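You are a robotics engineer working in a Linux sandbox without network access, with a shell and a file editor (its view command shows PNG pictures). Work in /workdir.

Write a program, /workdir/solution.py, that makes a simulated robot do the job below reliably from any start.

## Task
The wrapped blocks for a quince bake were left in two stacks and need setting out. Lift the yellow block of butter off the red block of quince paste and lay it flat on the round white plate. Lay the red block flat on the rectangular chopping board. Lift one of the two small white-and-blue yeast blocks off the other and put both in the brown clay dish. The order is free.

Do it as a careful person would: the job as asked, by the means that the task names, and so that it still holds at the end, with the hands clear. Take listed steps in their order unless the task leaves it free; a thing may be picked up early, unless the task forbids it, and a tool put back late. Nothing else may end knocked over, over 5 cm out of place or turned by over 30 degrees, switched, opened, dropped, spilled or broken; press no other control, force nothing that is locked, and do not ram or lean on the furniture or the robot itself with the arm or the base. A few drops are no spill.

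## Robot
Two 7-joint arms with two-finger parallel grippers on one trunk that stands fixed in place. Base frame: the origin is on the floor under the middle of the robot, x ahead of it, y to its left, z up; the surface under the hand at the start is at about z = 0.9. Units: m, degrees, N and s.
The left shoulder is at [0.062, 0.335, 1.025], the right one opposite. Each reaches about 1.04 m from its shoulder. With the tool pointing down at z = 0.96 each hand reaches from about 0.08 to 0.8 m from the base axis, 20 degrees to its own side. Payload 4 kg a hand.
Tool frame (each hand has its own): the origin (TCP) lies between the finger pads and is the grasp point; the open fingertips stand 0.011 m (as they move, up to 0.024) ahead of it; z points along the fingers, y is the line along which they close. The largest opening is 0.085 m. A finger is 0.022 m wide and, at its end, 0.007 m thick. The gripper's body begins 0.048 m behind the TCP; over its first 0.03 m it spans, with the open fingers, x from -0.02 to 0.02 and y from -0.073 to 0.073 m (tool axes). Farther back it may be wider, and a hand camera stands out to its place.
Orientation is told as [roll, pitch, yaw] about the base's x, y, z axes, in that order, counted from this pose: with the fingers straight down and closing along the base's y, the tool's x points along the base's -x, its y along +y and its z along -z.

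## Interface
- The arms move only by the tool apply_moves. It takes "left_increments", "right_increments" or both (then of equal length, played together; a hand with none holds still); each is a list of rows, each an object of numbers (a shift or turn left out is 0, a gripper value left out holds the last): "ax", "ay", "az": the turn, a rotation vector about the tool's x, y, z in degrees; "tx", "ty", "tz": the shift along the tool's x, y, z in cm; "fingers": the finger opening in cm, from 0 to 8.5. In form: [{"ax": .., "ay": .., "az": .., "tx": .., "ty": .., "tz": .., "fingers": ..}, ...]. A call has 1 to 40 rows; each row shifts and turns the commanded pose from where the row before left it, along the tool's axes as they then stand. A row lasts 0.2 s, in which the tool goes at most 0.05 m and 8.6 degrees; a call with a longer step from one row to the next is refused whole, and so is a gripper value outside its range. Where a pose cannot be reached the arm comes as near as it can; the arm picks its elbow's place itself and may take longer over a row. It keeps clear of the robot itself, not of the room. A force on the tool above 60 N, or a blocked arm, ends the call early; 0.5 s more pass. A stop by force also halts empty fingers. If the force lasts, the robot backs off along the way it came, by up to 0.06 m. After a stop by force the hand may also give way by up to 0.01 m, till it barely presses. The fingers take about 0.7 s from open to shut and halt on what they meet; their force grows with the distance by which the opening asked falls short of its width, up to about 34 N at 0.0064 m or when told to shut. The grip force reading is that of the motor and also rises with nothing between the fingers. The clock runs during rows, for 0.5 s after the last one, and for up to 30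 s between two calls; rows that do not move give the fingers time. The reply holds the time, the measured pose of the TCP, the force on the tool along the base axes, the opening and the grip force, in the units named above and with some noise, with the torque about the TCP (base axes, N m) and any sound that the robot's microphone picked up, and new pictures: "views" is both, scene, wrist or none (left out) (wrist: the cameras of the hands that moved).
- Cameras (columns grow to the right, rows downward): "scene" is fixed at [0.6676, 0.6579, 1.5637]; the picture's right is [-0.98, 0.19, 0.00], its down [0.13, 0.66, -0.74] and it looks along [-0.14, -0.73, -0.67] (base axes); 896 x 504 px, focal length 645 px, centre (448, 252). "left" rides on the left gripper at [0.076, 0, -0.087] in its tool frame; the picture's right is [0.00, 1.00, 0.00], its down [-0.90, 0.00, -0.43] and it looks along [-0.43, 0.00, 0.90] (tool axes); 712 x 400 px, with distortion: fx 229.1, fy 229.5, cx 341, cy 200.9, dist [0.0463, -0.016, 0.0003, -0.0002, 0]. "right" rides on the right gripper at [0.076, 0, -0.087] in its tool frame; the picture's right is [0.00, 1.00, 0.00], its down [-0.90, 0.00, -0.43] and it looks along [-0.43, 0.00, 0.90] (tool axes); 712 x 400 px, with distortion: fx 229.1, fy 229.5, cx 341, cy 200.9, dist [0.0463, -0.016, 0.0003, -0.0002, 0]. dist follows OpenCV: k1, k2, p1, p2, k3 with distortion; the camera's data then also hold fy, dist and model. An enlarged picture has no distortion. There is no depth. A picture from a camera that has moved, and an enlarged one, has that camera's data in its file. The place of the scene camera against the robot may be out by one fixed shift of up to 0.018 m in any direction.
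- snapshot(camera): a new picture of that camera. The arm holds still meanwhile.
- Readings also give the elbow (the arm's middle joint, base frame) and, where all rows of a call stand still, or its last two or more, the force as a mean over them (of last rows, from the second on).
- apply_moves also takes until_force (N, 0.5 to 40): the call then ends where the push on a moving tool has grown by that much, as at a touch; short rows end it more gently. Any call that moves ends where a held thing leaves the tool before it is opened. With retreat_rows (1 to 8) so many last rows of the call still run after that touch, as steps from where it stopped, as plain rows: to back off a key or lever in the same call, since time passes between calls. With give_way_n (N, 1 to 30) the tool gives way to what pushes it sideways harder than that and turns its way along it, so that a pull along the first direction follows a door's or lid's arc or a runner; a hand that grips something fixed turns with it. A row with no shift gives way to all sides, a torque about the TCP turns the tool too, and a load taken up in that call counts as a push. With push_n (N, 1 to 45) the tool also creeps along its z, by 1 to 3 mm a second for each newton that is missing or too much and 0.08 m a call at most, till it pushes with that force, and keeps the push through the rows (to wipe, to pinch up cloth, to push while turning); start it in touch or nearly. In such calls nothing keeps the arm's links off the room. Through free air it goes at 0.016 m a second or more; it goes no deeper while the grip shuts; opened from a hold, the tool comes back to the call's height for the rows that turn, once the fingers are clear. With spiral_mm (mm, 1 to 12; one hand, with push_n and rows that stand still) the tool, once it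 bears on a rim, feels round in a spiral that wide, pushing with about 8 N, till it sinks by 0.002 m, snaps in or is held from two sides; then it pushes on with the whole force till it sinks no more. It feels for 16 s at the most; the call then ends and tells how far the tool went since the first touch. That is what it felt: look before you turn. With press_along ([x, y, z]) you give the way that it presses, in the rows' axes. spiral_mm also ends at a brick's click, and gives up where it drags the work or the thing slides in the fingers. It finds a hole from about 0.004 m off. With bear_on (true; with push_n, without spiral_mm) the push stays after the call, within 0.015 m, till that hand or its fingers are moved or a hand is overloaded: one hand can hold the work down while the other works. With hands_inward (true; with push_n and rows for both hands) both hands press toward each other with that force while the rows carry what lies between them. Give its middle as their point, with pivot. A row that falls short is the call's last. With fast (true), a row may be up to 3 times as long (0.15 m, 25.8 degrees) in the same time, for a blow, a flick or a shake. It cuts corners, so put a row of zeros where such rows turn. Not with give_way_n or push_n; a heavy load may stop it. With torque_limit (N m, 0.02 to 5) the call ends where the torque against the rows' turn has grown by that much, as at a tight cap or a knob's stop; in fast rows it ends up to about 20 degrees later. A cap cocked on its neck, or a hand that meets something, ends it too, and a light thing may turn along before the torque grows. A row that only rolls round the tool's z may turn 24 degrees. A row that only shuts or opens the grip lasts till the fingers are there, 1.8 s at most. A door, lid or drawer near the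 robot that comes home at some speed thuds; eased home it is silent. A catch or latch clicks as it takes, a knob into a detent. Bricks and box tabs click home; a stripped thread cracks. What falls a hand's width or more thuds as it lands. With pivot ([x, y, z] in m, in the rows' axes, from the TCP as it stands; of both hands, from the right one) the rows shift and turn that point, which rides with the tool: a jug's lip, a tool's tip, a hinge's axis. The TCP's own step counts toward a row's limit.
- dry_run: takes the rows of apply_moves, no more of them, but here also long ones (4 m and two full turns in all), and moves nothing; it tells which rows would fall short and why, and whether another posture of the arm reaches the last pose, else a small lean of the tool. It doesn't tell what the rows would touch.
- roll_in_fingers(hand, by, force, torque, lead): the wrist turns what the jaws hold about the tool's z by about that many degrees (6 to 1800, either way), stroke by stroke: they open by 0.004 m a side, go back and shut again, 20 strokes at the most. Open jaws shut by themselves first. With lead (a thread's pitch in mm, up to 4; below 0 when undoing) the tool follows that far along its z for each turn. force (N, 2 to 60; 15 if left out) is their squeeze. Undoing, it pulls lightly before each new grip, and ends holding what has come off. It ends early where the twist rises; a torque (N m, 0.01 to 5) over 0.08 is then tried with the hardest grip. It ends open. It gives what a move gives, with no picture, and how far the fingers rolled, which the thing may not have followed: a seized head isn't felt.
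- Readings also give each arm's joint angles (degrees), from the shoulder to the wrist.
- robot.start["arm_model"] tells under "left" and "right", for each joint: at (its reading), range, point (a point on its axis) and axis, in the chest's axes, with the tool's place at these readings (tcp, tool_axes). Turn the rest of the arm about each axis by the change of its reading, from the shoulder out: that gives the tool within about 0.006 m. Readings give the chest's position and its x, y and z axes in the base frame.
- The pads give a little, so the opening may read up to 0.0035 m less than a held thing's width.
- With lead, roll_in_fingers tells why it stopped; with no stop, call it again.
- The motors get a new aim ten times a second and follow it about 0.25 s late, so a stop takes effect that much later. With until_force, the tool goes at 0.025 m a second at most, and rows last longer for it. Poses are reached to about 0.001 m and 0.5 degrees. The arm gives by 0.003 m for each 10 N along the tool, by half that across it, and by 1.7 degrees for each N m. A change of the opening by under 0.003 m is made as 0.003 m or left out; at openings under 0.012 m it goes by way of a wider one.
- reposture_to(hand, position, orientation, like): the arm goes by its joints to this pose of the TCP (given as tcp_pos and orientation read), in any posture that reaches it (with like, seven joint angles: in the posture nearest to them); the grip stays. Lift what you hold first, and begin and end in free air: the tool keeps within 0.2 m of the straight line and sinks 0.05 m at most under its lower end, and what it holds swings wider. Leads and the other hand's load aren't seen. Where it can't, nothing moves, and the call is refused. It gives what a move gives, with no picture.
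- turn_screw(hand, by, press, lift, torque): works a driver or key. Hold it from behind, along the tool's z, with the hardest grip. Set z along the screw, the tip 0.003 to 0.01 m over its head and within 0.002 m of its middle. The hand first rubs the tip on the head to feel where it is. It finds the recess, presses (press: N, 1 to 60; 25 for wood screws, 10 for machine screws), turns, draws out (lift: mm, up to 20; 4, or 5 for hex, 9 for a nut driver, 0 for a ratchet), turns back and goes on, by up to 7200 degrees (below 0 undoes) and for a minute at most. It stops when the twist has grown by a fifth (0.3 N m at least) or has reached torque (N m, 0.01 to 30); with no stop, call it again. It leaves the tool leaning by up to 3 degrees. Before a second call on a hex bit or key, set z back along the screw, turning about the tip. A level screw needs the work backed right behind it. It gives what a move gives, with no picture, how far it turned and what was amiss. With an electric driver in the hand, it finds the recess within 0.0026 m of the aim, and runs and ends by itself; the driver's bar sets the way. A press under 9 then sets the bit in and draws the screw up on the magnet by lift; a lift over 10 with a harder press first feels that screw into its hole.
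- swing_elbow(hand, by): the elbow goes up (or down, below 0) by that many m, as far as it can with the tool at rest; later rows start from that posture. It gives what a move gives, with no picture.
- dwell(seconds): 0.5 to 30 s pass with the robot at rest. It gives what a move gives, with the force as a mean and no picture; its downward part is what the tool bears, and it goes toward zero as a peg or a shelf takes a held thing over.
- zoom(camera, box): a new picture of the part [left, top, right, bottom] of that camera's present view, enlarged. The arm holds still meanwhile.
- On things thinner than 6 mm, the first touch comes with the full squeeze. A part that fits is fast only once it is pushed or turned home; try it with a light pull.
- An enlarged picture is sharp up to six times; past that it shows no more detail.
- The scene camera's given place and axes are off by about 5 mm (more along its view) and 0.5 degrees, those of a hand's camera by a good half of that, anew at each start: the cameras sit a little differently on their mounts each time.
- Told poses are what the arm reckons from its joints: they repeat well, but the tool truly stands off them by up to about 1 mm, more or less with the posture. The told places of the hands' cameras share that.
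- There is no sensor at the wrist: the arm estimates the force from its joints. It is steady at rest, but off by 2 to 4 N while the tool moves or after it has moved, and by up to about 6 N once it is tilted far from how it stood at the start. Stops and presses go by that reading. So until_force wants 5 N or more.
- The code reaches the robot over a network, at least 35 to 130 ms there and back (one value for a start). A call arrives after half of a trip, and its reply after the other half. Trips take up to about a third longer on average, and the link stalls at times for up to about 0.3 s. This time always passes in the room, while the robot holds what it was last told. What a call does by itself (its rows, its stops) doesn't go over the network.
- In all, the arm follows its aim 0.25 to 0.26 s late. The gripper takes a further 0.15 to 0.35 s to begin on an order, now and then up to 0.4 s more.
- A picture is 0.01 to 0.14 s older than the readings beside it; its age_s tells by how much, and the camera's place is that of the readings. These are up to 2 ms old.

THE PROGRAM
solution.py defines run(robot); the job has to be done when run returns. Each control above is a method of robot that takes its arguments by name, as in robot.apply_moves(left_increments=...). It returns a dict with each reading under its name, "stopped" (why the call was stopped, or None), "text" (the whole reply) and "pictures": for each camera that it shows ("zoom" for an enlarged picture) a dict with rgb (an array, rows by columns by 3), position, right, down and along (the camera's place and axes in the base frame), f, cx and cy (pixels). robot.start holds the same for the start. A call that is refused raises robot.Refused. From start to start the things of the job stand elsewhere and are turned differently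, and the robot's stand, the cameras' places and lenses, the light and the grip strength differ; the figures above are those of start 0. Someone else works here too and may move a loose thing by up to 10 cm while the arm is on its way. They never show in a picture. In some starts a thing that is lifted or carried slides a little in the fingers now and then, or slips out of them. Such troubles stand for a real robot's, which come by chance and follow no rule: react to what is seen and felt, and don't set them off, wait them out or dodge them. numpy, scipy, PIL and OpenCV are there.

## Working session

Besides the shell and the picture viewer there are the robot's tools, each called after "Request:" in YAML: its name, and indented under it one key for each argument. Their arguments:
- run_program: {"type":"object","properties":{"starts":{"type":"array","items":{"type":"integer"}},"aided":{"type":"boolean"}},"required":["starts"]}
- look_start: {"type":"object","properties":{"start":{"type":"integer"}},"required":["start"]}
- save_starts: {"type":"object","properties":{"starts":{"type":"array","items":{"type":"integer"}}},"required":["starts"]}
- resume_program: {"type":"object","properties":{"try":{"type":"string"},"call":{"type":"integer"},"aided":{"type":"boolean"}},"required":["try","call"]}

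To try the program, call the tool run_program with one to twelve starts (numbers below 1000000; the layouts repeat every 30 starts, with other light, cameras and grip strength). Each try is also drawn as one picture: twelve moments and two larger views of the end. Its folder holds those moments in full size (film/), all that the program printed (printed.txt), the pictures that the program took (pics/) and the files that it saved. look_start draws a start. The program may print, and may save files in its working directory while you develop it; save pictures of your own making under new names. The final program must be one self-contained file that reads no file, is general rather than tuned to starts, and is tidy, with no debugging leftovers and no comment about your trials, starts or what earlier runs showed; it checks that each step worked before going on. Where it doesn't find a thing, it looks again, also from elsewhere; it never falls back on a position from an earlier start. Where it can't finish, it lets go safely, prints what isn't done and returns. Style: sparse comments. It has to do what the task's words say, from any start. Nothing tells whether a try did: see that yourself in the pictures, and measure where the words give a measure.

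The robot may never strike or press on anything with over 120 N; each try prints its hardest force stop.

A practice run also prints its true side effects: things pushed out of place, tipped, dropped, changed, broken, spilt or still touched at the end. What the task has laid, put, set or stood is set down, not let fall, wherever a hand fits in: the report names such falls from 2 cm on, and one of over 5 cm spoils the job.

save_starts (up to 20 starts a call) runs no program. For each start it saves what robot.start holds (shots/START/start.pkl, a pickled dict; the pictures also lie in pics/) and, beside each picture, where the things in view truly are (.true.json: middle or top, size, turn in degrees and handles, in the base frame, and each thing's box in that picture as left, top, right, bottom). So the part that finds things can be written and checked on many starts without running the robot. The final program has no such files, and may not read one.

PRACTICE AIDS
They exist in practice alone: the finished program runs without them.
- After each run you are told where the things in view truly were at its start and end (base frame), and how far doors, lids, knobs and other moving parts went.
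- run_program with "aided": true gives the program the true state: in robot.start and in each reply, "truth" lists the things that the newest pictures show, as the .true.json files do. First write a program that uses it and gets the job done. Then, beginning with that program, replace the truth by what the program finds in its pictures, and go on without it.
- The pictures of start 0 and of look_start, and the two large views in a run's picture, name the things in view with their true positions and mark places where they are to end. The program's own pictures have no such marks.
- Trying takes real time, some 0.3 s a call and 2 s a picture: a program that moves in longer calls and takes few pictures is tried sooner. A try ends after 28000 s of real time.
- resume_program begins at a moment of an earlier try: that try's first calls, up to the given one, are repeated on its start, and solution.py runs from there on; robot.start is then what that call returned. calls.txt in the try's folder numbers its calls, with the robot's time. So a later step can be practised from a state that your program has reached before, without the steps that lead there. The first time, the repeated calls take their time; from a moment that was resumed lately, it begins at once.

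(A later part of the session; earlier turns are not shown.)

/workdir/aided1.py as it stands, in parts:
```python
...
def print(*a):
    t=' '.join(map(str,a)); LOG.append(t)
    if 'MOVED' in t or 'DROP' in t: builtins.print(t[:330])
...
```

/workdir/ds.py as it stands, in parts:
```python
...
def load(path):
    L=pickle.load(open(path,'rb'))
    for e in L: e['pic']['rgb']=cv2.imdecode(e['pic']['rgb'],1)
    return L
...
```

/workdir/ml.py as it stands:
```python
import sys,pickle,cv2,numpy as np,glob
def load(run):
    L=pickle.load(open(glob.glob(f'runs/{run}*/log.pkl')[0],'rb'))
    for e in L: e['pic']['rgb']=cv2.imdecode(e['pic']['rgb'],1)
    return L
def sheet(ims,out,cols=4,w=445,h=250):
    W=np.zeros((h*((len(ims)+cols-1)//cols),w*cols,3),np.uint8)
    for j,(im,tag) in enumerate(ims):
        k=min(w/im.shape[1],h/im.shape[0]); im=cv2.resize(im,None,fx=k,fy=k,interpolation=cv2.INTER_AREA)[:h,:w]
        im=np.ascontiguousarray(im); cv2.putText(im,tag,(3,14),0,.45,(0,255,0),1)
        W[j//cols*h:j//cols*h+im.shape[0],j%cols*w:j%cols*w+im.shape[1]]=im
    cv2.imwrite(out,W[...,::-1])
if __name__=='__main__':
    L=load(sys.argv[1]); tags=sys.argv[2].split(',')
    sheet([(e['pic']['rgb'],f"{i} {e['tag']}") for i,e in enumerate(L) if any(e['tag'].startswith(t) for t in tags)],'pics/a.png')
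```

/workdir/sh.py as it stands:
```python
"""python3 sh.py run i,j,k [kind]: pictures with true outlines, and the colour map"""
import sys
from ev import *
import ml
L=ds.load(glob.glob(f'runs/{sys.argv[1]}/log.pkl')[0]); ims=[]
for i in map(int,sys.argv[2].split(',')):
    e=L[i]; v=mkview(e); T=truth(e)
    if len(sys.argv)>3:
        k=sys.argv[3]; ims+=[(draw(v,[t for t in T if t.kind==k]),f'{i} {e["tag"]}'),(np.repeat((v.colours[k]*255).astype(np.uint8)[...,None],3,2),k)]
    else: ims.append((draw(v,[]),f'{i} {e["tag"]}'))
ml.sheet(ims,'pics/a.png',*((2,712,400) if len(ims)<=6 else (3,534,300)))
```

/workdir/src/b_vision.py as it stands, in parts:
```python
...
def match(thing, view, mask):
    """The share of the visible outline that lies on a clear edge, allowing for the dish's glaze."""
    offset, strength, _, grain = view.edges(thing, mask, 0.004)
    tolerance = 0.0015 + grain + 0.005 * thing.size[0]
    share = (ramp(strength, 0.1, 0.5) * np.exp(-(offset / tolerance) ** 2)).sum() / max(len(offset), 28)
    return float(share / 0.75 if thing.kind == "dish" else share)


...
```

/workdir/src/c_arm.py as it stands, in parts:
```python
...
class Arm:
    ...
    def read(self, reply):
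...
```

```bash
cd /workdir && grep -v "cpu\|cand" runs/012_start48/log.txt | sed -n '/!! quince: it is not/,$p' | head -52 | sed 's/elb.*j67 \[[^]]*\]//' | cut -c1-200
```

```text
!! quince: it is not where it was
   mv l 7  t 56.2 [0.4337, 0.0935, 1.0385] [-0.3, 25.0, 147.4] w 0.0851 0.0 F [1.2, 3.3, -1.6]   
   pic 14 ['locate'] [191, 18, 574, 234]
   mv l 2  t 58.1 [0.4612, 0.0338, 1.0408] [0.4, 25.1, 143.1] w 0.0851 0.2 F [0.6, 2.9, -1.0]   
   pic 15 ['locate'] [151, 77, 530, 289]
   mv l 3  t 60.5 [0.3864, 0.1191, 1.0399] [0.1, 24.8, 145.9] w 0.0851 0.0 F [0.9, 1.6, -2.9]   
   pic 16 ['locate'] [190, 17, 573, 233]
   mv l 2  t 62.5 [0.4127, 0.0582, 1.0411] [-0.2, 25.2, 142.0] w 0.0851 0.1 F [1.0, 3.5, -1.9]   
   pic 17 ['locate'] [152, 77, 532, 290]
   locate  quince [0.4502 0.0267 0.925 ] up2 tilt0 yaw0 m0.93 | err [0.2 1.7 0. ] true yaw0 tilt0 
>> pick ['quince']
   mv l 1  t 64.4 [0.4126, 0.0572, 1.0412] [-0.2, 25.2, 142.1] w 0.0851 0.2 F [1.2, 3.1, -2.8]   
   mv l 7  t 66.6 [0.4253, 0.027, 0.9797] [-0.2, 24.8, -179.9] w 0.0851 0.0 F [1.1, 3.6, -2.0]   
   pic 18 ['seen_by'] [132, 92, 551, 328]
   seen_by  quince [0.4494 0.0268 0.925 ] up2 tilt0 yaw0 m0.98 | err [-0.6  1.8  0. ] true yaw0 tilt0 ['trim', 3.9, 0.0]
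   mv l 1  t 67.5 [0.4253, 0.0263, 0.9781] [-0.2, 24.9, -179.9] w 0.0851 0.0 F [0.6, 3.0, -2.5]   
   mv l 12 8 t 70.5 [0.4484, 0.0267, 0.9282] [0.3, 25.3, -179.8] w 0.0851 0.1 F [0.8, 2.6, -1.2]   
   pic 19 ['seen_by'] [36, 58, 644, 400]
   seen_by  quince [0.4494 0.027  0.925 ] up2 tilt0 yaw0 m0.99 | err [-0.6  2.   0. ] true yaw0 tilt0 ['trim', 3.2, 0.0]
   mv l 1  t 72.6 [0.4485, 0.0268, 0.9294] [0.6, 25.3, -179.6] w 0.068 15.0 F [-3.1, 2.6, 2.7]   
   mv l 1  t 74.5 [0.4487, 0.0273, 0.9297] [0.3, 25.2, -179.8] w 0.0657 15.9 F [-1.3, 5.4, 3.1]   
   mv l 1  t 75.8 [0.4486, 0.0272, 0.9299] [0.3, 25.2, -179.8] w 0.0638 20.9 F [0.7, 4.2, 1.1]   
!! quince: the fingers did not close on it
   mv l 5 6 t 76.8 [0.4483, 0.0273, 0.9301] [0.2, 25.2, -179.8] w 0.0635 20.2 F [0.6, 4.9, -1.1]  stopped in row 2 (left hand): the force on the tool changed by as much 
   mv l 1  t 78.4 [0.4493, 0.0265, 0.93] [0.2, 25.2, -179.8] w 0.076 0.1 F [0.3, 2.8, -3.0]   ['heard: crack']
   mv l 5  t 80.0 [0.4228, 0.0268, 0.9844] [0.3, 25.2, -179.8] w 0.076 0.0 F [1.2, 3.2, -3.3]   
   mv l 1  t 81.2 [0.4228, 0.0268, 0.9845] [0.3, 25.2, 179.7] w 0.0847 0.0 F [0.6, 3.4, -0.7]   
   mv l 7  t 83.8 [0.3844, 0.1203, 1.0412] [0.1, 25.0, 146.5] w 0.0847 0.0 F [0.6, 3.6, -0.9]   
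   pic 20 ['locate'] [192, 18, 574, 232]
   mv l 2  t 85.0 [0.4118, 0.0563, 1.0408] [0.0, 24.9, 141.9] w 0.0847 0.0 F [0.5, 2.3, -2.0]   
   pic 21 ['locate'] [149, 77, 531, 292]
   mv l 3  t 86.6 [0.3641, 0.0503, 1.1502] [-0.3, 25.3, 136.4] w 0.0847 0.0 F [0.6, 1.6, -2.7]   
   pic 22 ['leads'] [62, 27, 559, 306]
   mv l 4  t 88.6 [0.3575, 0.1014, 1.0381] [0.2, 24.7, 141.7] w 0.0847 0.1 F [1.1, 0.5, -1.7]   
   pic 23 ['locate'] [149, 1, 534, 217]
   mv l 2  t 89.9 [0.414, 0.0559, 1.0405] [0.0, 24.8, 141.6] w 0.0847 0.0 F [-0.6, 3.2, -1.6]   
   pic 24 ['locate'] [151, 78, 530, 291]
   mv l 4  t 91.7 [0.4716, 0.0685, 1.1494] [0.0, 25.3, 146.8] w 0.0847 0.1 F [1.0, 3.5, -2.1]   
   pic 25 ['leads'] [67, 22, 565, 302]
   mv l 2  t 93.3 [0.4575, 0.1236, 1.0995] [0.0, 25.4, 151.9] w 0.0847 0.0 F [-0.6, 3.2, -2.0]   
   pic 26 ['locate'] [239, 88, 575, 276]
   mv l 2  t 94.6 [0.4303, 0.0614, 1.0991] [-0.2, 24.8, 143.3] w 0.0847 0.1 F [1.7, 2.8, -3.1]   
   pic 27 ['locate'] [172, 90, 509, 279]
   mv l 10  t 98.3 [0.3014, 0.3493, 1.2807] [0.1, 37.7, 168.2] w 0.0847 0.1 F [0.8, 2.8, -2.5]   
   mv r 7  t 100.5 [0.4884, -0.2569, 1.1499] [0.2, 24.7, -169.4] w 0.0851 0.1 F [-1.8, 0.4, -0.9]   
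   pic 28 ['leads'] [99, 14, 598, 294]
   mv r 7  t 103.4 [0.3, -0.3503, 1.2788] [0.0, 38.2, -167.9] w 0.0851 0.1 F [-0.9, 0.5, 0.0]   
   mv l 9  t 106.6 [0.3812, 0.1245, 1.0403] [0.0, 25.2, 146.7] w 0.0847 0.0 F [0.4, 2.9, -2.3]   
   pic 29 ['locate'] [194, 19, 573, 232]
   mv l 2  t 107.7 [0.4082, 0.0599, 1.0387] [-0.3, 24.8, 141.6] w 0.0847 0.0 F [-0.2, 3.3, -1.6]   
   pic 30 ['locate'] [149, 76, 531, 291]
   mv l 10  t 111.5 [0.3024, 0.3518, 1.2794] [0.3, 37.8, 167.8] w 0.0847 0.0 F [0.8, 3.0, -2.5]   
```

```bash
cd /workdir && cat > sq.py <<'E'
import glob,re,sys
for f in sorted(sum([glob.glob(f'runs/{g}/log.txt') for g in sys.argv[1].split(',')],[])):
    L=open(f).read().split('\n'); out=[]; 
    for i,l in enumerate(L):
        if l.startswith('>> pick'): name=l[10:-2][:6]; n=0
        if l.startswith('   seen_by'):
            n+=1
            if n==2:
                s=[]
                for k in L[i+1:]:
                    m=re.search(r'mv . 1  t.* w (\S+) (\S+)',k)
                    if not m: break
                    s.append('%.1f/%s'%(float(m[1])*1000,m[2]))
                out.append(name[0]+':'+' '.join(s))
    print(f[5:-8].ljust(12),' | '.join(out[:5]))
E
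python3 sq.py '009*,010*,011*,012*'; grep -n "fingers\|overlap\|squeeze" aided1.py | head -20; grep -l crack runs/*/log.txt runs/*/printed.txt runs/*/calls.txt 2>/dev/null
```

```text
009_start0   b:58.1/18.2 | q:67.5/18.6 | s:40.0/26.7 | f:40.0/26.3
009_start11  b:58.3/13.0 57.6/25.2 | q:68.9/13.8 67.5/24.9 | f:40.0/16.4 | s:40.0/16.1
009_start12  f:40.0/19.3 | s:40.0/19.0 | b:58.3/15.6 57.6/26.2 | q:68.0/13.5 67.3/25.2
009_start5   b:58.0/17.5 | q:67.5/17.5 | f:40.0/22.3 | s:40.0/22.7
010_start0   b:58.1/18.3 | q:68.0/18.4 | f:40.0/32.8 | f:40.0/26.4 | f:40.0/25.9
010_start1   b:58.0/14.1 56.9/16.6 | q:68.0/14.1 67.1/21.6 | f:40.0/17.2 | s:40.0/17.8
010_start12  b:58.3/15.6 57.6/25.9 | q:68.0/14.8 67.7/26.0 | f:40.0/16.1 | s:40.0/19.0
010_start14  b:57.8/20.6 | q:67.3/19.2 | f:35.0/39.8 | s:35.3/39.2
010_start15  f:40.0/19.3 | s:40.0/20.0 | b:58.4/15.4 57.5/24.7 | q:68.0/16.1
010_start17  b:58.0/12.7 55.9/19.1 | q:68.1/12.7 67.6/20.7 | f:34.7/17.2 | s:34.7/20.9
010_start3   
010_start7   b:58.0/14.7 55.6/19.3 | q:68.0/13.2 66.4/19.7 | f:34.8/22.4 | s:34.8/22.0
010_start8   b:58.3/15.7 56.7/23.1 | q:68.5/15.6 67.6/24.0 | f:40.0/24.3 | s:40.0/20.9
010_start9   b:58.0/17.2 | q:68.0/13.8 66.8/19.6 | f:39.9/18.4 | s:39.9/21.0
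011_start0   b:58.1/18.1 | q:68.0/17.7 | q:68.9/20.6 | f:40.0/26.3 | s:40.0/26.2
011_start10  b:58.5/12.0 58.0/16.9 | q:68.4/11.5 67.6/17.9 | f:40.0/17.5 | s:40.0/17.5
011_start13  b:58.4/11.7 57.9/17.5
011_start15  b:58.4/16.1 | q:68.0/16.0 67.6/24.1 | f:40.0/20.2 | s:40.0/19.6
011_start16  b:58.0/16.9 | q:68.1/15.6 66.0/19.2 | f:40.0/18.6 | s:34.8/19.1
011_start18  b:57.7/20.0 | q:67.0/18.7 | f:40.0/29.5 | s:40.0/29.8
011_start19  b:58.3/17.5 | q:68.0/16.6 | f:34.8/27.5 | s:34.8/27.9
011_start2   b:58.0/15.1 56.8/22.2 | q:68.0/15.4 67.2/24.6 | f:34.8/21.4 | s:34.8/18.2
011_start3   b:58.4/13.6 58.1/18.0 | q:68.3/13.7 68.0/18.2 | f:39.9/17.9 | s:39.9/17.3
011_start4   b:58.0/16.3 | q:68.0/16.8 | f:40.0/25.6 | s:40.0/26.1
011_start6   b:58.0/15.1 56.2/19.2 | q:68.0/15.5 66.2/23.8 | f:40.0/23.4 | s:40.0/23.4
012_start13  b:58.4/10.9 57.9/17.0 | q:68.5/10.6 67.5/18.4 | f:40.0/18.0 | s:40.0/18.8
012_start34  b:58.0/20.2 | q:67.6/17.3 | f:39.9/22.8 | s:39.9/25.6
012_start35  b:58.5/10.5 56.6/15.9 54.3/20.8 | b:55.5/4.4 54.7/11.7 54.3/15.5 51.3/17.3 | b: | f:39.9/16.1 | s:35.0/16.9
012_start39  b:58.1/18.4 | q:67.7/17.9 | f:40.1/26.5 | s:40.1/23.7
012_start44  b:58.8/12.5 58.0/18.7 | q:68.8/14.3 68.0/19.1 | f:35.2/18.1 | s:35.2/17.5
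012_start48  b:58.1/15.8 55.9/21.6 | q:68.0/15.0 65.7/15.9 63.8/20.9 | q: | q:59.3/25.3 | q:56.6/25.4
53:    def go(s,h,way,tag,step=.04,fingers=None,**k):
55:        if fingers is not None: rows[0]['fingers']=fingers*100
84:                s.go(h,[((*v[:2],max(v[2],min(p[2],1.1))),a),(v,a)],'view',fingers=.085)
91:            s.call(h,[{'fingers':(size[1]-.004)*100}],'close')
95:            if s.go(h,[((*g[:2],z),a)],'lift',step=.015): print('DROP');s.go(h,[(s.pose(h)[0]+[0,0,.08],a)],'up',fingers=.085);s.zoom(h,[0,0,712,400],'drop');print(s.T[n]);continue
107:                print('DROP');s.go(h,[(s.pose(h)[0]+[0,0,.08],s.pose(h)[1])],'up',fingers=.085);s.zoom(h,[0,0,712,400],'drop');print(s.T[n]);continue
109:            s.call(h,[{'fingers':min(8.5,(size[1]+.014)*100)}],'open')
112:            s.call(h,[{'fingers':8.5}],'open')
runs/012_start35/log.txt
runs/012_start48/log.txt
```

```bash
cd /workdir && ls runs | head -24 | tr '\n' ' '; ls runs/005_start2; sed -n 40,52p aided1.py; sed -n 88,115p aided1.py; head -c 1500 runs/005_start2/log.txt runs/005_start2/printed.txt 2>/dev/null; head -20 runs/005_start2/calls.txt | cut -c1-200
```

```text
002_start0 003_start0 004_start0 005_start1 005_start10 005_start11 005_start12 005_start2 005_start3 005_start4 005_start5 005_start6 005_start7 005_start8 005_start9 006_start13 007_start0 007_start11 008_start0 008_start11 009_start0 009_start11 009_start12 009_start5 calls.txt
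film
film.png
log.pkl
log.txt
pics
printed.txt
solution.py
            q=np.array(q,float);b=np.array(b,float)
            n=int(max(1,np.ceil(np.linalg.norm(q-p)/step),np.ceil(np.linalg.norm(b-a)/turn)))
            for i in range(n):
                A,B=frame(a+(b-a)*i/n),frame(a+(b-a)*(i+1)/n)
                out.append(dict(zip(['tx','ty','tz','ax','ay','az'],map(float,[*(A.T@(q-p)/n*100),*Rot.from_matrix(A.T@B).as_rotvec(degrees=True)]))))
            p,a=q,b
        return out
    def call(s,h,rows,tag,**k):
        for i in range(0,len(rows),40):
            s.r=r=s.robot.apply_moves(**{h+'_increments':rows[i:i+40]},**k)
            extra=[l for l in r['text'].split('\n') if not l.startswith(('left_','right_','chest','clock','stopped','left joints','right joints'))]
            print(tag,h[0],r['clock'],r[h+'_tcp_pos'],s.pose(h)[1].round(1),'w',r[h+'_gripper_width'],r[h+'_gripper_force'],'F',r[h+'_ft_force'],(r['stopped'] or '')[:90],extra,'elb',r[h+'_elbow'])
            if r['stopped']: return r['stopped']
                print('   MOVED',n,t,t2); t=t2
            s.go(h,[(g-.03*R[:,2],a)],'down',step=.02)
            s.go(h,[(g,a)],'down2',step=.005,until_force=8)
            s.call(h,[{'fingers':(size[1]-.004)*100}],'close')
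            s.zoom(h,[0,0,712,400],'gripped'); print('   thing',[(t['centre'],t['yaw'],t['tilt']) for t in s.T[n]])
            under=g[2]-(c[2]-size[2]/2)
            z=max(c[2]-size[2]/2+.02,.965)+under
            if s.go(h,[((*g[:2],z),a)],'lift',step=.015): print('DROP');s.go(h,[(s.pose(h)[0]+[0,0,.08],a)],'up',fingers=.085);s.zoom(h,[0,0,712,400],'drop');print(s.T[n]);continue
            drop=False
            for look in range(3):
                d=np.array(s.T[dest][0]['centre']); b=np.array([az(h,d),lean,0]); u=np.array([np.cos(np.radians(b[0])),np.sin(np.radians(b[0]))])
                q=np.array([*(d[:2]+u*(off-np.linalg.norm((g-c)[:2]))),z])
                if s.go(h,[(q,b)],'carry',step=.03): drop=True;break
                s.zoom(h,[0,0,712,400],'over'); s.scene('over'); print('   thing',[(t['centre'],t['yaw'],t['tilt']) for t in s.T[n]])
                if np.linalg.norm(np.array(s.T[dest][0]['centre'])-d)<.003: break
            if not drop:
                q[2]=floor+under
                drop=s.go(h,[(q+[0,0,.015],b)],'lower',step=.015)
            if drop:
                print('DROP');s.go(h,[(s.pose(h)[0]+[0,0,.08],s.pose(h)[1])],'up',fingers=.085);s.zoom(h,[0,0,712,400],'drop');print(s.T[n]);continue
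            s.go(h,[(q-[0,0,.006],b)],'touch to %.4f'%q[2],step=.002,until_force=6)
            s.call(h,[{'fingers':min(8.5,(size[1]+.014)*100)}],'open')
            p,_=s.pose(h)
            s.go(h,[(p-.09*frame(b)[:,2],b)],'back',step=.02)
            s.call(h,[{'fingers':8.5}],'open')
            s.zoom(h,[120,60,560,310],'placed'); print('   thing',[(t['centre'],t['yaw'],t['tilt']) for t in s.T[n]])
            return
    def park(s,h):
==> runs/005_start2/log.txt <==
survey l 5.2 [0.4998, 0.2505, 1.22] [-0.1 25.   0.2] w 0.0852 0.1 F [-1.4, 3.7, -0.9]  [] elb [0.0712, 0.3319, 1.4451]
survey r 10.4 [0.5003, -0.1996, 1.2204] [-0.4 24.9  0.3] w 0.0852 0.0 F [-1.8, -2.4, -1.9]  [] elb [0.085, -0.32, 1.4449]
park r 13.4 [0.3811, -0.3359, 1.1501] [ 0.  25.1 -0.1] w 0.0852 0.0 F [2.9, -0.7, 1.1]  [] elb [-0.054, -0.416, 1.4211]
view l 16.9 [0.4999, 0.2249, 1.0578] [-89.8  25.3  -0.2] w 0.0852 0.0 F [-0.6, 1.9, 0.6]  [] elb [0.1991, 0.3311, 1.4219]
   thing {'name': 'butter pack', 'centre': [0.5, 0.186, 0.97], 'size': [0.1, 0.06, 0.04], 'yaw': -90.0, 'tilt': 0, 'foot_top_z': [0.95, 0.99]}
down l 18.1 [0.5006, 0.2002, 1.0028] [-90.1  24.9   0.2] w 0.0852 0.0 F [-0.4, 3.2, 0.0]  [] elb [0.2141, 0.324, 1.4162]
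down2 l 19.9 [0.4992, 0.1865, 0.9765] [-90.   24.9   0.3] w 0.0852 0.1 F [1.8, 4.2, 1.2]  [] elb [0.224, 0.3201, 1.412]
close l 21.7 [0.4994, 0.1868, 0.9764] [-89.8  24.7  -0.2] w 0.0588 9.5 F [-2.1, 5.2, -0.7]  [] elb [0.2261, 0.3199, 1.4111]
   thing [([0.498, 0.186, 0.97], -90.0, 0)]
lift l 22.8 [0.5001, 0.1881, 0.9965] [-90.   25.3   0.2] w 0.0588 9.3 F [-1.9, 3.1, -4.6]  [] elb [0.2169, 0.3221, 1.415]
carry l 25.9 [0.4904, 0.3931, 0.9955] [ 7.5 25.1  0. ] w 0.0588 9.3 F [-2.7, 4.0, -1.4]  [] elb [0.0993, 0.327, 1.444]
   thing [([0.491, 0.393, 0.989], 7.0, 0)]
lower l 27.4 [0.4884, 0.3929, 0.945] [ 8. 25. -0.] w 0.0588 9.0 F [-0.6, 2.6, 0.9]  [] elb [0.1348, 0.3171, 1.4388]
touch to 0.9302 l 29.7 [0.4898, 0.3926, 0.9351] [ 7.9 25.   0. ] 
==> runs/005_start2/printed.txt <==
1 5.2 s apply_moves
2 5.3 s zoom
3 10.4 s apply_moves
4 10.5 s zoom
5 13.4 s apply_moves
6 13.5 s snapshot
7 16.9 s apply_moves
8 16.9 s zoom
9 18.1 s apply_moves
10 19.9 s apply_moves
11 21.7 s apply_moves
12 21.8 s zoom
13 22.8 s apply_moves
14 25.9 s apply_moves
15 26.0 s zoom
16 26.1 s snapshot
17 27.4 s apply_moves
18 29.7 s apply_moves
19 30.9 s apply_moves
20 32.4 s apply_moves
```

```bash
cd /workdir && cat > sq2.py <<'E'
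import glob,re
for f in sorted(glob.glob('runs/00[456]*/log.txt')):
    L=open(f).read().split('\n'); out=[]; cur=None
    def th(i):
        T=eval(L[i].split('thing',1)[1]); return T
    for i,l in enumerate(L):
        m=re.match(r'(\w+).* [lr] [\d.]+ (\[.*?\]) .* w (\S+) (\S+)',l)
        if l.startswith('DROP') and cur: out.append(cur+' DROP'); cur=None
        if not m: continue
        p=eval(m[2])
        if m[1]=='close':
            T=th(i+1); t=min(T,key=lambda t:sum((a-b)**2 for a,b in zip(t[0],p))); rel=t[0][2]-p[2]; cur='w%.0f %4sN'%(float(m[3])*1000,m[4]); 
        elif m[1]=='carry' and cur and 'thing' in L[i+1]:
            T=th(i+1); t=min(T,key=lambda t:sum((a-b)**2 for a,b in zip(t[0],p))); out.append(cur+' sag%3.0f tilt%s'%((rel-t[0][2]+p[2])*1000,t[2])); cur=None
    print(f[5:-8].ljust(12),' | '.join(out))
E
python3 sq2.py; echo; for f in runs/01[012]*/log.txt; do echo $f $(grep "check_load  " $f | sed 's/.*check_load  \(.\).*tilt\([0-9]*\) *$/\1\2/' | tr '\n' ' '); done
```

```text
005_start1   w59  8.2N sag  0 tilt1 | w69  8.4N sag  0 tilt2 | w35 17.4N sag  1 tilt1 | w35 17.3N sag -0 tilt0
005_start10  w59  7.5N sag  1 tilt0 | w69  7.2N sag -0 tilt1 | w35 17.9N sag  1 tilt0 | w35 17.6N sag  0 tilt0
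005_start11  w59  7.4N sag -0 tilt0 | w69  5.4N sag 27 tilt0 | w35 18.8N sag  0 tilt0
005_start12  w59  9.5N sag  1 tilt0 | w69  7.7N DROP | w69  8.2N DROP | w69  7.1N sag  0 tilt0 | w35 18.2N sag  3 tilt4 | w35 18.5N sag  1 tilt0
005_start2   w59  9.5N sag  0 tilt0 | w69  9.3N sag  1 tilt1 | w35 17.8N sag  0 tilt0 | w35 17.6N sag  6 tilt8
005_start3   w59  7.6N sag  0 tilt0 | w69  7.8N sag -0 tilt1 | w35 17.5N sag  0 tilt1 | w35 16.8N sag  1 tilt0
005_start4   w58 11.1N sag  0 tilt0 | w69  9.5N sag  0 tilt1 | w35 17.9N sag  1 tilt1 | w35 17.5N sag -0 tilt1
005_start5   w58 10.4N sag  8 tilt2 | w68 11.0N sag  1 tilt1 | w35 18.9N sag  0 tilt0 | w35 18.5N DROP | w35 18.6N sag  2 tilt0
005_start6   w59  9.3N sag  0 tilt1 | w69  8.9N sag  0 tilt0 | w35 18.9N sag  1 tilt0 | w35 19.5N sag  1 tilt0
005_start7   w59  8.1N sag  1 tilt0 | w68  8.1N sag -1 tilt1 | w35 18.1N sag  0 tilt0 | w35 18.3N sag -1 tilt1
005_start8   w59  9.2N sag -0 tilt0 | w69  9.6N sag -1 tilt1 | w35 16.0N sag -0 tilt0 | w35 16.2N sag  1 tilt1
005_start9   w59  8.1N sag  1 tilt0 | w69 11.6N sag -1 tilt1 | w35 18.1N sag  1 tilt0 | w35 17.3N DROP | w35 17.9N sag  1 tilt2

runs/010_start0/log.txt b0 b0 q0 q0 y0 y1 y1 y0
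runs/010_start1/log.txt b0 b1 q1 q0 y0 y0 y1 y0
runs/010_start12/log.txt b0 b1 q1 q0 y0 y0 y0 y1 y0
runs/010_start14/log.txt b1 b0 q0 q0 y1 y1 y2 y2
runs/010_start15/log.txt y0 y0 y0 y0 b0 b1 q1 q0
runs/010_start17/log.txt b0 b0 b5 q0 q0 y0 y0 y0 y0
runs/010_start3/log.txt
runs/010_start7/log.txt b1 b0 q1 q0 y1 y0 y0 y0
runs/010_start8/log.txt b12 b3 q0 q0 y0 y0 y0 y0
runs/010_start9/log.txt b0 b0 q0 q0 y0 y0 y1 y0
runs/011_start0/log.txt b0 b0 q1 q0 y0 y0 y0 y0
runs/011_start10/log.txt b0 b0 q1 q0 y0 y0 y0 y0
runs/011_start13/log.txt b3
runs/011_start15/log.txt b0 b1 q0 q0 y0 y0 y1 y0
runs/011_start16/log.txt b1 b2 q1 q0 y0 y0 y1 y0
runs/011_start18/log.txt b0 b3 q0 q0 y0 y0 y0 y0
runs/011_start19/log.txt b0 b1 q0 q0 y0 y0 y2 y2
runs/011_start2/log.txt b0 b0 q1 q0 y0 y0 y2 y2
runs/011_start3/log.txt b0 b2 q1 q0 y1 y0 y0 y0
runs/011_start4/log.txt b0 b0 q1 q0 y0 y0 y0 y0
runs/011_start6/log.txt b1 b0 q1 q0 y0 y0 y0 y0
runs/012_start13/log.txt b0 b1 q1 q0 q0 y2 y0 y0 y0
runs/012_start34/log.txt b0 b0 q1 q0 y1 y1 y0 y0 y0
runs/012_start35/log.txt y0 y0 y0 y0
runs/012_start39/log.txt b0 b0 q0 q0 y1 y0 y0 y0
runs/012_start44/log.txt b4 b3 q0 q0 y4 y4 y5 y4
runs/012_start48/log.txt b3 b0 y0 y0 y0 y2Traceback (most recent call last):
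  File "/workdir/sq2.py", line 12, in <module>
    T=th(i+1); t=min(T,key=lambda t:sum((a-b)**2 for a,b in zip(t[0],p))); rel=t[0][2]-p[2]; cur='w%.0f %4sN'%(float(m[3])*1000,m[4]);
  File "/workdir/sq2.py", line 5, in th
    T=eval(L[i].split('thing',1)[1]); return T
           ~~~~~~~~~~~~~~~~~~~~~^^^
IndexError: list index out of range
```

```bash
cd /workdir && grep -v "cpu\|   mv\|   pic" runs/012_start35/log.txt | sed -n '/!! butter: the fingers/,$p' | sed -n '10,26p' | cut -c1-130; echo ...; grep -v "cpu" runs/012_start35/log.txt | grep -B6 -m2 "fell short" | cut -c1-220; echo; grep -v "cpu" runs/012_start48/log.txt | grep -B6 -m2 "fell short" | cut -c1-220; grep -c swing runs/012*/log.txt;  python3 sh.py 012_start35 3,11 butter
```

```text
     cand butter [0.5008 0.11   0.9626] up2 tilt11 yaw92 m0.69 | err [ 4.8  3.  -7.4] true yaw-89 tilt0
     cand butter [0.5008 0.11   0.9627] up2 tilt11 yaw92 m0.68 | err [ 4.8  3.  -7.3] true yaw-89 tilt0
     cand butter [0.4922 0.1068 0.966 ] up1 tilt6 yaw92 m0.68 | err [-3.8 -0.2 -4. ] true yaw-89 tilt0
     cand butter [0.5028 0.1013 0.95  ] up2 tilt0 yaw92 m0.78 | err [  6.8  -5.7 -20. ] true yaw-89 tilt0
     cand butter [0.4908 0.1072 0.98  ] up1 tilt0 yaw93 m0.64 | err [-5.2  0.2 10. ] true yaw-89 tilt0
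     cand butter [0.496  0.1053 0.97  ] up2 tilt0 yaw91 m0.59 | err [-0.  -1.7  0. ] true yaw-89 tilt0
     cand butter [0.4927 0.106  0.9665] up1 tilt6 yaw92 m0.73 | err [-3.3 -1.  -3.5] true yaw-89 tilt0
     cand butter [0.5013 0.1021 0.9644] up2 tilt11 yaw92 m0.62 | err [ 5.3 -4.9 -5.6] true yaw-89 tilt0
     cand butter [0.501  0.1076 0.9648] up2 tilt10 yaw92 m0.61 | err [ 5.   0.6 -5.2] true yaw-89 tilt0
     cand quince [0.5013 0.1065 0.925 ] up2 tilt0 yaw0 m0.85 | err [ 1.3 -0.5  0. ] true yaw0 tilt0
     cand quince [0.5009 0.1067 0.943 ] up2 tilt0 yaw-0 m0.83 | err [ 0.9 -0.3 18. ] true yaw0 tilt0
     cand quince [0.4997 0.1072 0.935 ] up1 tilt0 yaw11 m0.34 | err [-0.3  0.2 10. ] true yaw0 tilt0
   refit True quince [0.5013 0.1065 0.925 ] up2 tilt0 yaw0 m0.85 | err [ 1.3 -0.5  0. ] true yaw0 tilt0 
   locate  butter [0.4927 0.106  0.9665] up1 tilt6 yaw92 m0.73 | err [-3.3 -1.  -3.5] true yaw-89 tilt0 
>> pick ['butter']
!! butter: there is no room to grip it
     cand butter [0.499  0.1078 0.9726] up1 tilt12 yaw93 m0.74 | err [3.  0.8 2.6] true yaw-89 tilt0
...
     cand quince [0.5005 0.1063 0.9322] up2 tilt0 yaw-0 m0.57 | err [ 0.5 -0.7  7.2] true yaw0 tilt0
     cand quince [0.5002 0.1065 0.9271] up1 tilt0 yaw12 m0.25 | err [ 0.2 -0.5  2.1] true yaw0 tilt0
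   mv l 14  t 364.4 [0.6054, 0.6542, 1.0394] [0.2, 25.1, -149.5] w 0.0707 0.0 F [-0.7, -2.1, -1.7] elb [0.4061, 0.2922, 1.2619] j67 [83.5, 43.4]  ['left hand out of reach, approached as far as the arm can: row 14 (row 14
   swing left [0.3961, 0.29, 1.2758] [-175.3, -52.5, -90.3, 74.7, -70.3, 80.1, 42.6] 365.4 [0.6055, 0.654, 1.0396]
   pic 139 ['locate'] [74, 67, 455, 281]
   mv l 2  t 366.3 [0.6056, 0.654, 1.0393] [-0.2, 25.2, -149.7] w 0.0707 0.0 F [-0.4, -0.9, -0.4] elb [0.3959, 0.2902, 1.2748] j67 [80.1, 42.6]  ['left hand out of reach, approached as far as the arm can: row 1 (row 1: j
!! quince: the left arm fell short
--
     cand quince [0.5005 0.1068 0.9322] up2 tilt0 yaw0 m0.56 | err [ 0.5 -0.2  7.2] true yaw0 tilt0
     cand quince [0.5001 0.107  0.9267] up1 tilt0 yaw12 m0.25 | err [ 0.1 -0.   1.7] true yaw0 tilt0
   mv l 14  t 410.9 [0.6052, 0.6548, 1.0399] [-0.2, 25.0, -149.4] w 0.0707 0.0 F [1.3, -1.0, 0.1] elb [0.4061, 0.2911, 1.2619] j67 [83.3, 42.9]  
   swing left [0.405, 0.292, 1.2629] [-175.6, -54.7, -86.8, 74.1, -73.3, 83.3, 42.8] 411.7 [0.6052, 0.6549, 1.0404]
   pic 154 ['locate'] [76, 67, 456, 281]
   mv l 2  t 412.5 [0.6052, 0.6549, 1.0404] [-0.1, 24.9, -149.4] w 0.0707 0.0 F [1.1, -0.7, 0.2] elb [0.405, 0.292, 1.2629] j67 [83.3, 42.8]  ['left hand out of reach, approached as far as the arm can: row 1 (row 1: join
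!! quince: the left arm fell short

>> pick ['quince']
   mv l 1  t 206.7 [0.407, 0.0585, 1.0608] [0.0, 24.9, 141.4] w 0.0802 0.0 F [0.7, 2.6, 0.2] elb [0.1131, 0.367, 1.4411] j67 [47.0, -12.9]  
   mv l 6  t 209.2 [0.4303, 0.0342, 1.0001] [0.0, 24.9, 179.9] w 0.0802 0.1 F [0.6, 3.8, -1.3] elb [0.337, 0.3411, 1.341] j67 [81.7, -100.5]  
   pic 58 ['seen_by'] [145, 103, 539, 324]
   seen_by  quince [0.46   0.0307 0.935 ] up1 tilt0 yaw-0 m0.74 | err [ 8.  -0.3 10. ] true yaw0 tilt0 ['trim', 8.2, 0.0]
   mv l 1  t 210.2 [0.4301, 0.0343, 1.0003] [-0.1, 25.0, 179.9] w 0.0802 0.0 F [0.7, 3.9, -1.3] elb [0.337, 0.3401, 1.3421] j67 [81.6, -100.4]  ['left hand out of reach, approached as far as the arm can: row 1 (row 1: jo
!! quince: the left arm fell short
--
   mv l 1  t 311.0 [0.4101, 0.0596, 1.0592] [0.3, 24.6, 142.1] w 0.0802 0.1 F [1.6, 3.4, -2.6] elb [0.113, 0.365, 1.4407] j67 [46.9, -12.1]  
   mv l 6  t 313.3 [0.4299, 0.034, 1.0012] [0.2, 25.2, -179.7] w 0.0802 0.0 F [1.3, 1.6, -2.6] elb [0.319, 0.339, 1.3559] j67 [78.0, -99.1]  
   pic 93 ['seen_by'] [145, 104, 537, 324]
   seen_by  quince [0.46  0.031 0.935] up1 tilt0 yaw-0 m0.74 | err [ 8. -0. 10.] true yaw0 tilt0 ['trim', 8.5, -4.9]
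   mv l 1  t 314.3 [0.4387, 0.0319, 0.9994] [0.3, 25.1, 179.7] w 0.0802 0.0 F [1.7, 3.8, -1.9] elb [0.3538, 0.3419, 1.3259] j67 [84.4, -100.6]  
   mv l 8 8 t 315.1 [0.4385, 0.0319, 0.9981] [0.3, 25.1, 179.6] w 0.0802 0.1 F [0.4, 4.8, -1.3] elb [0.3538, 0.3419, 1.3259] j67 [84.3, -100.7]  ['left hand out of reach, approached as far as the arm can: row 1 (row 1: j
!! quince: the left arm fell short
runs/012_start13/log.txt:0
runs/012_start34/log.txt:1
runs/012_start35/log.txt:18
runs/012_start39/log.txt:0
runs/012_start44/log.txt:0
runs/012_start48/log.txt:4
```

View /workdir/pics/a.png

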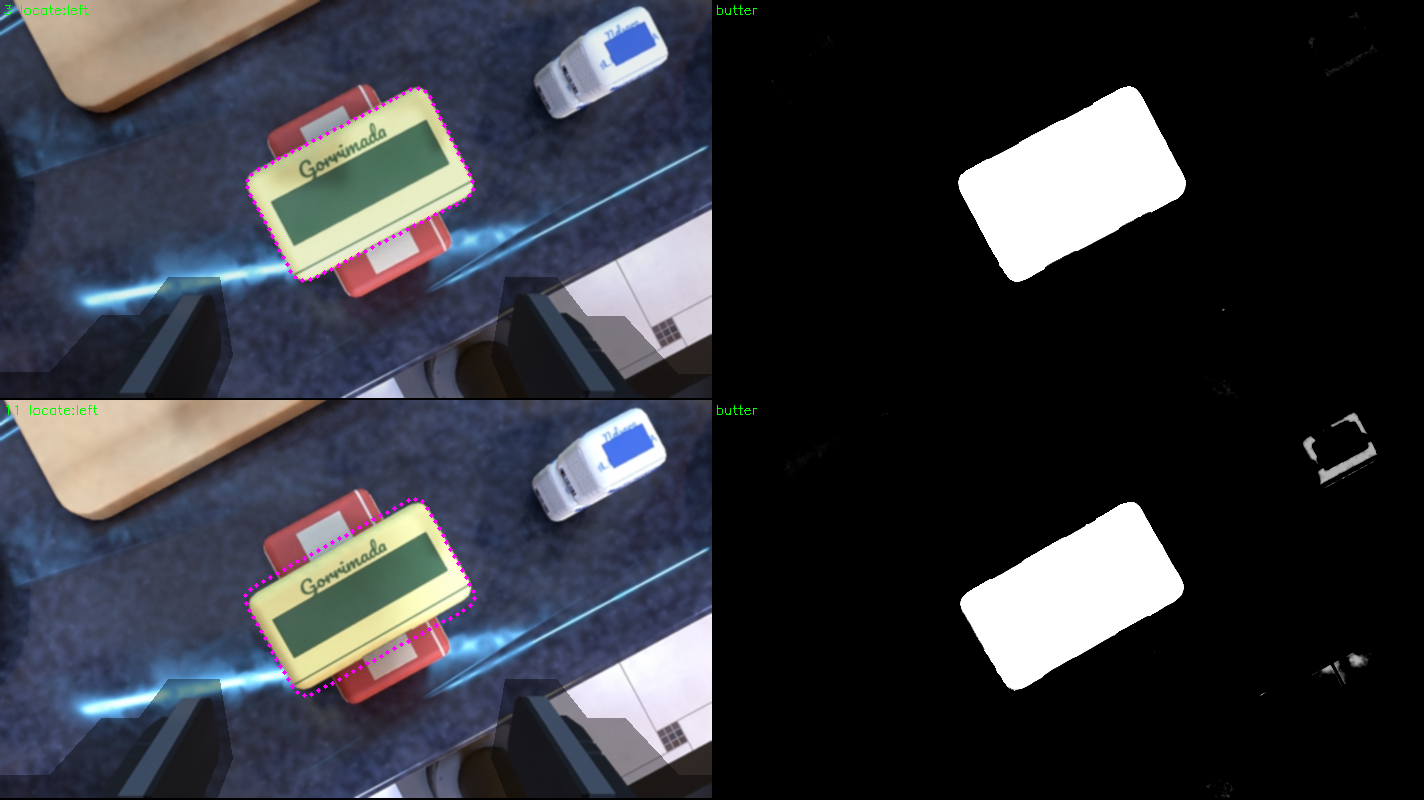

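```bash
cd /workdir && cat > jd.py <<'E'
import glob,pickle,sys,numpy as np
for f in sorted(sum([glob.glob(f'runs/{g}/log.pkl') for g in sys.argv[1].split(',')],[])):
    L=pickle.load(open(f,'rb')); out=[]
    for h in('left','right'):
        J=[e['r'][h+'_joint angles'] for e in L if e['tag'].endswith(h) and e['tag'].startswith(('survey','remember'))]
        out.append(' '.join('%.0f/%.0f/%.0f'%tuple(j[:3]) for j in J[:7]))
    print(f[5:-8].ljust(12),' || '.join(out))
E
python3 jd.py '010*,012*'; grep -h -o "out of reach.*" runs/012*/log.txt | head -2; grep -l "out of reach" runs/*/log.txt
```

```text
010_start0   -25/-30/6 -19/50/-65 32/26/-4 -17/-30/8 || -45/-29/1 14/30/-30 18/30/-24 17/32/-26 14/31/-19 -26/-30/6
010_start1   -31/-30/5 -121/-26/-135 -52/-30/-1 || -19/-30/7 35/24/-26 -82/-18/-98 -87/-26/-98 -47/-29/0
010_start12  -14/-31/8 -0/52/-53 -32/-30/4 || -18/-30/7 49/33/6 4/27/-25 4/30/-26 -43/-29/1
010_start14  -153/35/-161 -143/-25/-125 -102/-69/-63 -75/-30/-6 || -4/-32/11 -1/33/-48 1/36/-45 -5/-32/10
010_start15  -68/-30/-5 -33/-30/4 -121/-30/-129 -88/-40/-113 -129/39/-162 || -19/-30/7 -89/-23/-100 -120/-14/-141 -139/37/-161 -139/37/-161
010_start17  -7/-31/10 -14/25/-19 -2/18/-30 -40/-30/3 || -10/-31/9 -2/44/-57 5/40/-40 19/-35/13
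010_start3    || 
010_start7   -26/-30/6 -37/41/-69 -107/-31/-111 -53/-30/-0 || -9/-31/10 -6/40/-54 -3/41/-49 -5/-32/10
010_start8   -31/-30/4 -32/42/-71 -100/-39/-103 -57/-29/-2 || -8/-31/10 34/23/-14 36/26/-11 -20/-30/7
010_start9   -45/-29/1 -140/-39/-130 -96/-69/-78 -76/-30/-7 || -40/-29/2 -106/-40/-108 -107/-42/-112 -61/-30/-3
012_start13  -21/-30/7 -22/31/-55 30/19/-14 -19/-31/8 || -10/-31/9 27/18/-21 50/19/8 40/-38/15
012_start34  -36/-29/3 -12/49/-74 -98/-50/-115 -128/39/-161 || -46/-29/1 6/14/-27 -7/21/-45 -131/38/-161
012_start35  -49/-29/0 -122/40/-161 -82/-30/-8 || -10/-31/9 30/22/-17 7/41/-32 -10/31/-44 -25/-30/6 -35/-30/3
012_start39  -35/-29/4 -21/51/-72 -106/-34/-124 -134/38/-160 || -15/-31/8 24/24/-15 26/26/-11 -29/-29/4
012_start44  -2/-32/11 -3/17/-6 -106/-20/-117 -134/38/-161 || -11/-31/9 -5/38/-59 -3/40/-56 -24/-30/7
012_start48  -26/-30/6 -12/45/-67 63/-41/14 82/-44/12 || -59/-29/-2 2/17/-34 3/21/-34 -50/-30/0 -50/-29/0
out of reach, approached as far as the arm can: row 14 (row 14: joint 1 at its end (1 is at the shoulder); short by 0.004 m and 0.0 degrees)']
out of reach, approached as far as the arm can: row 1 (row 1: joint 1 at its end (1 is at the shoulder); short by 0.035 m and 3.0 degrees)']
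runs/012_start35/log.txt
runs/012_start48/log.txt
```

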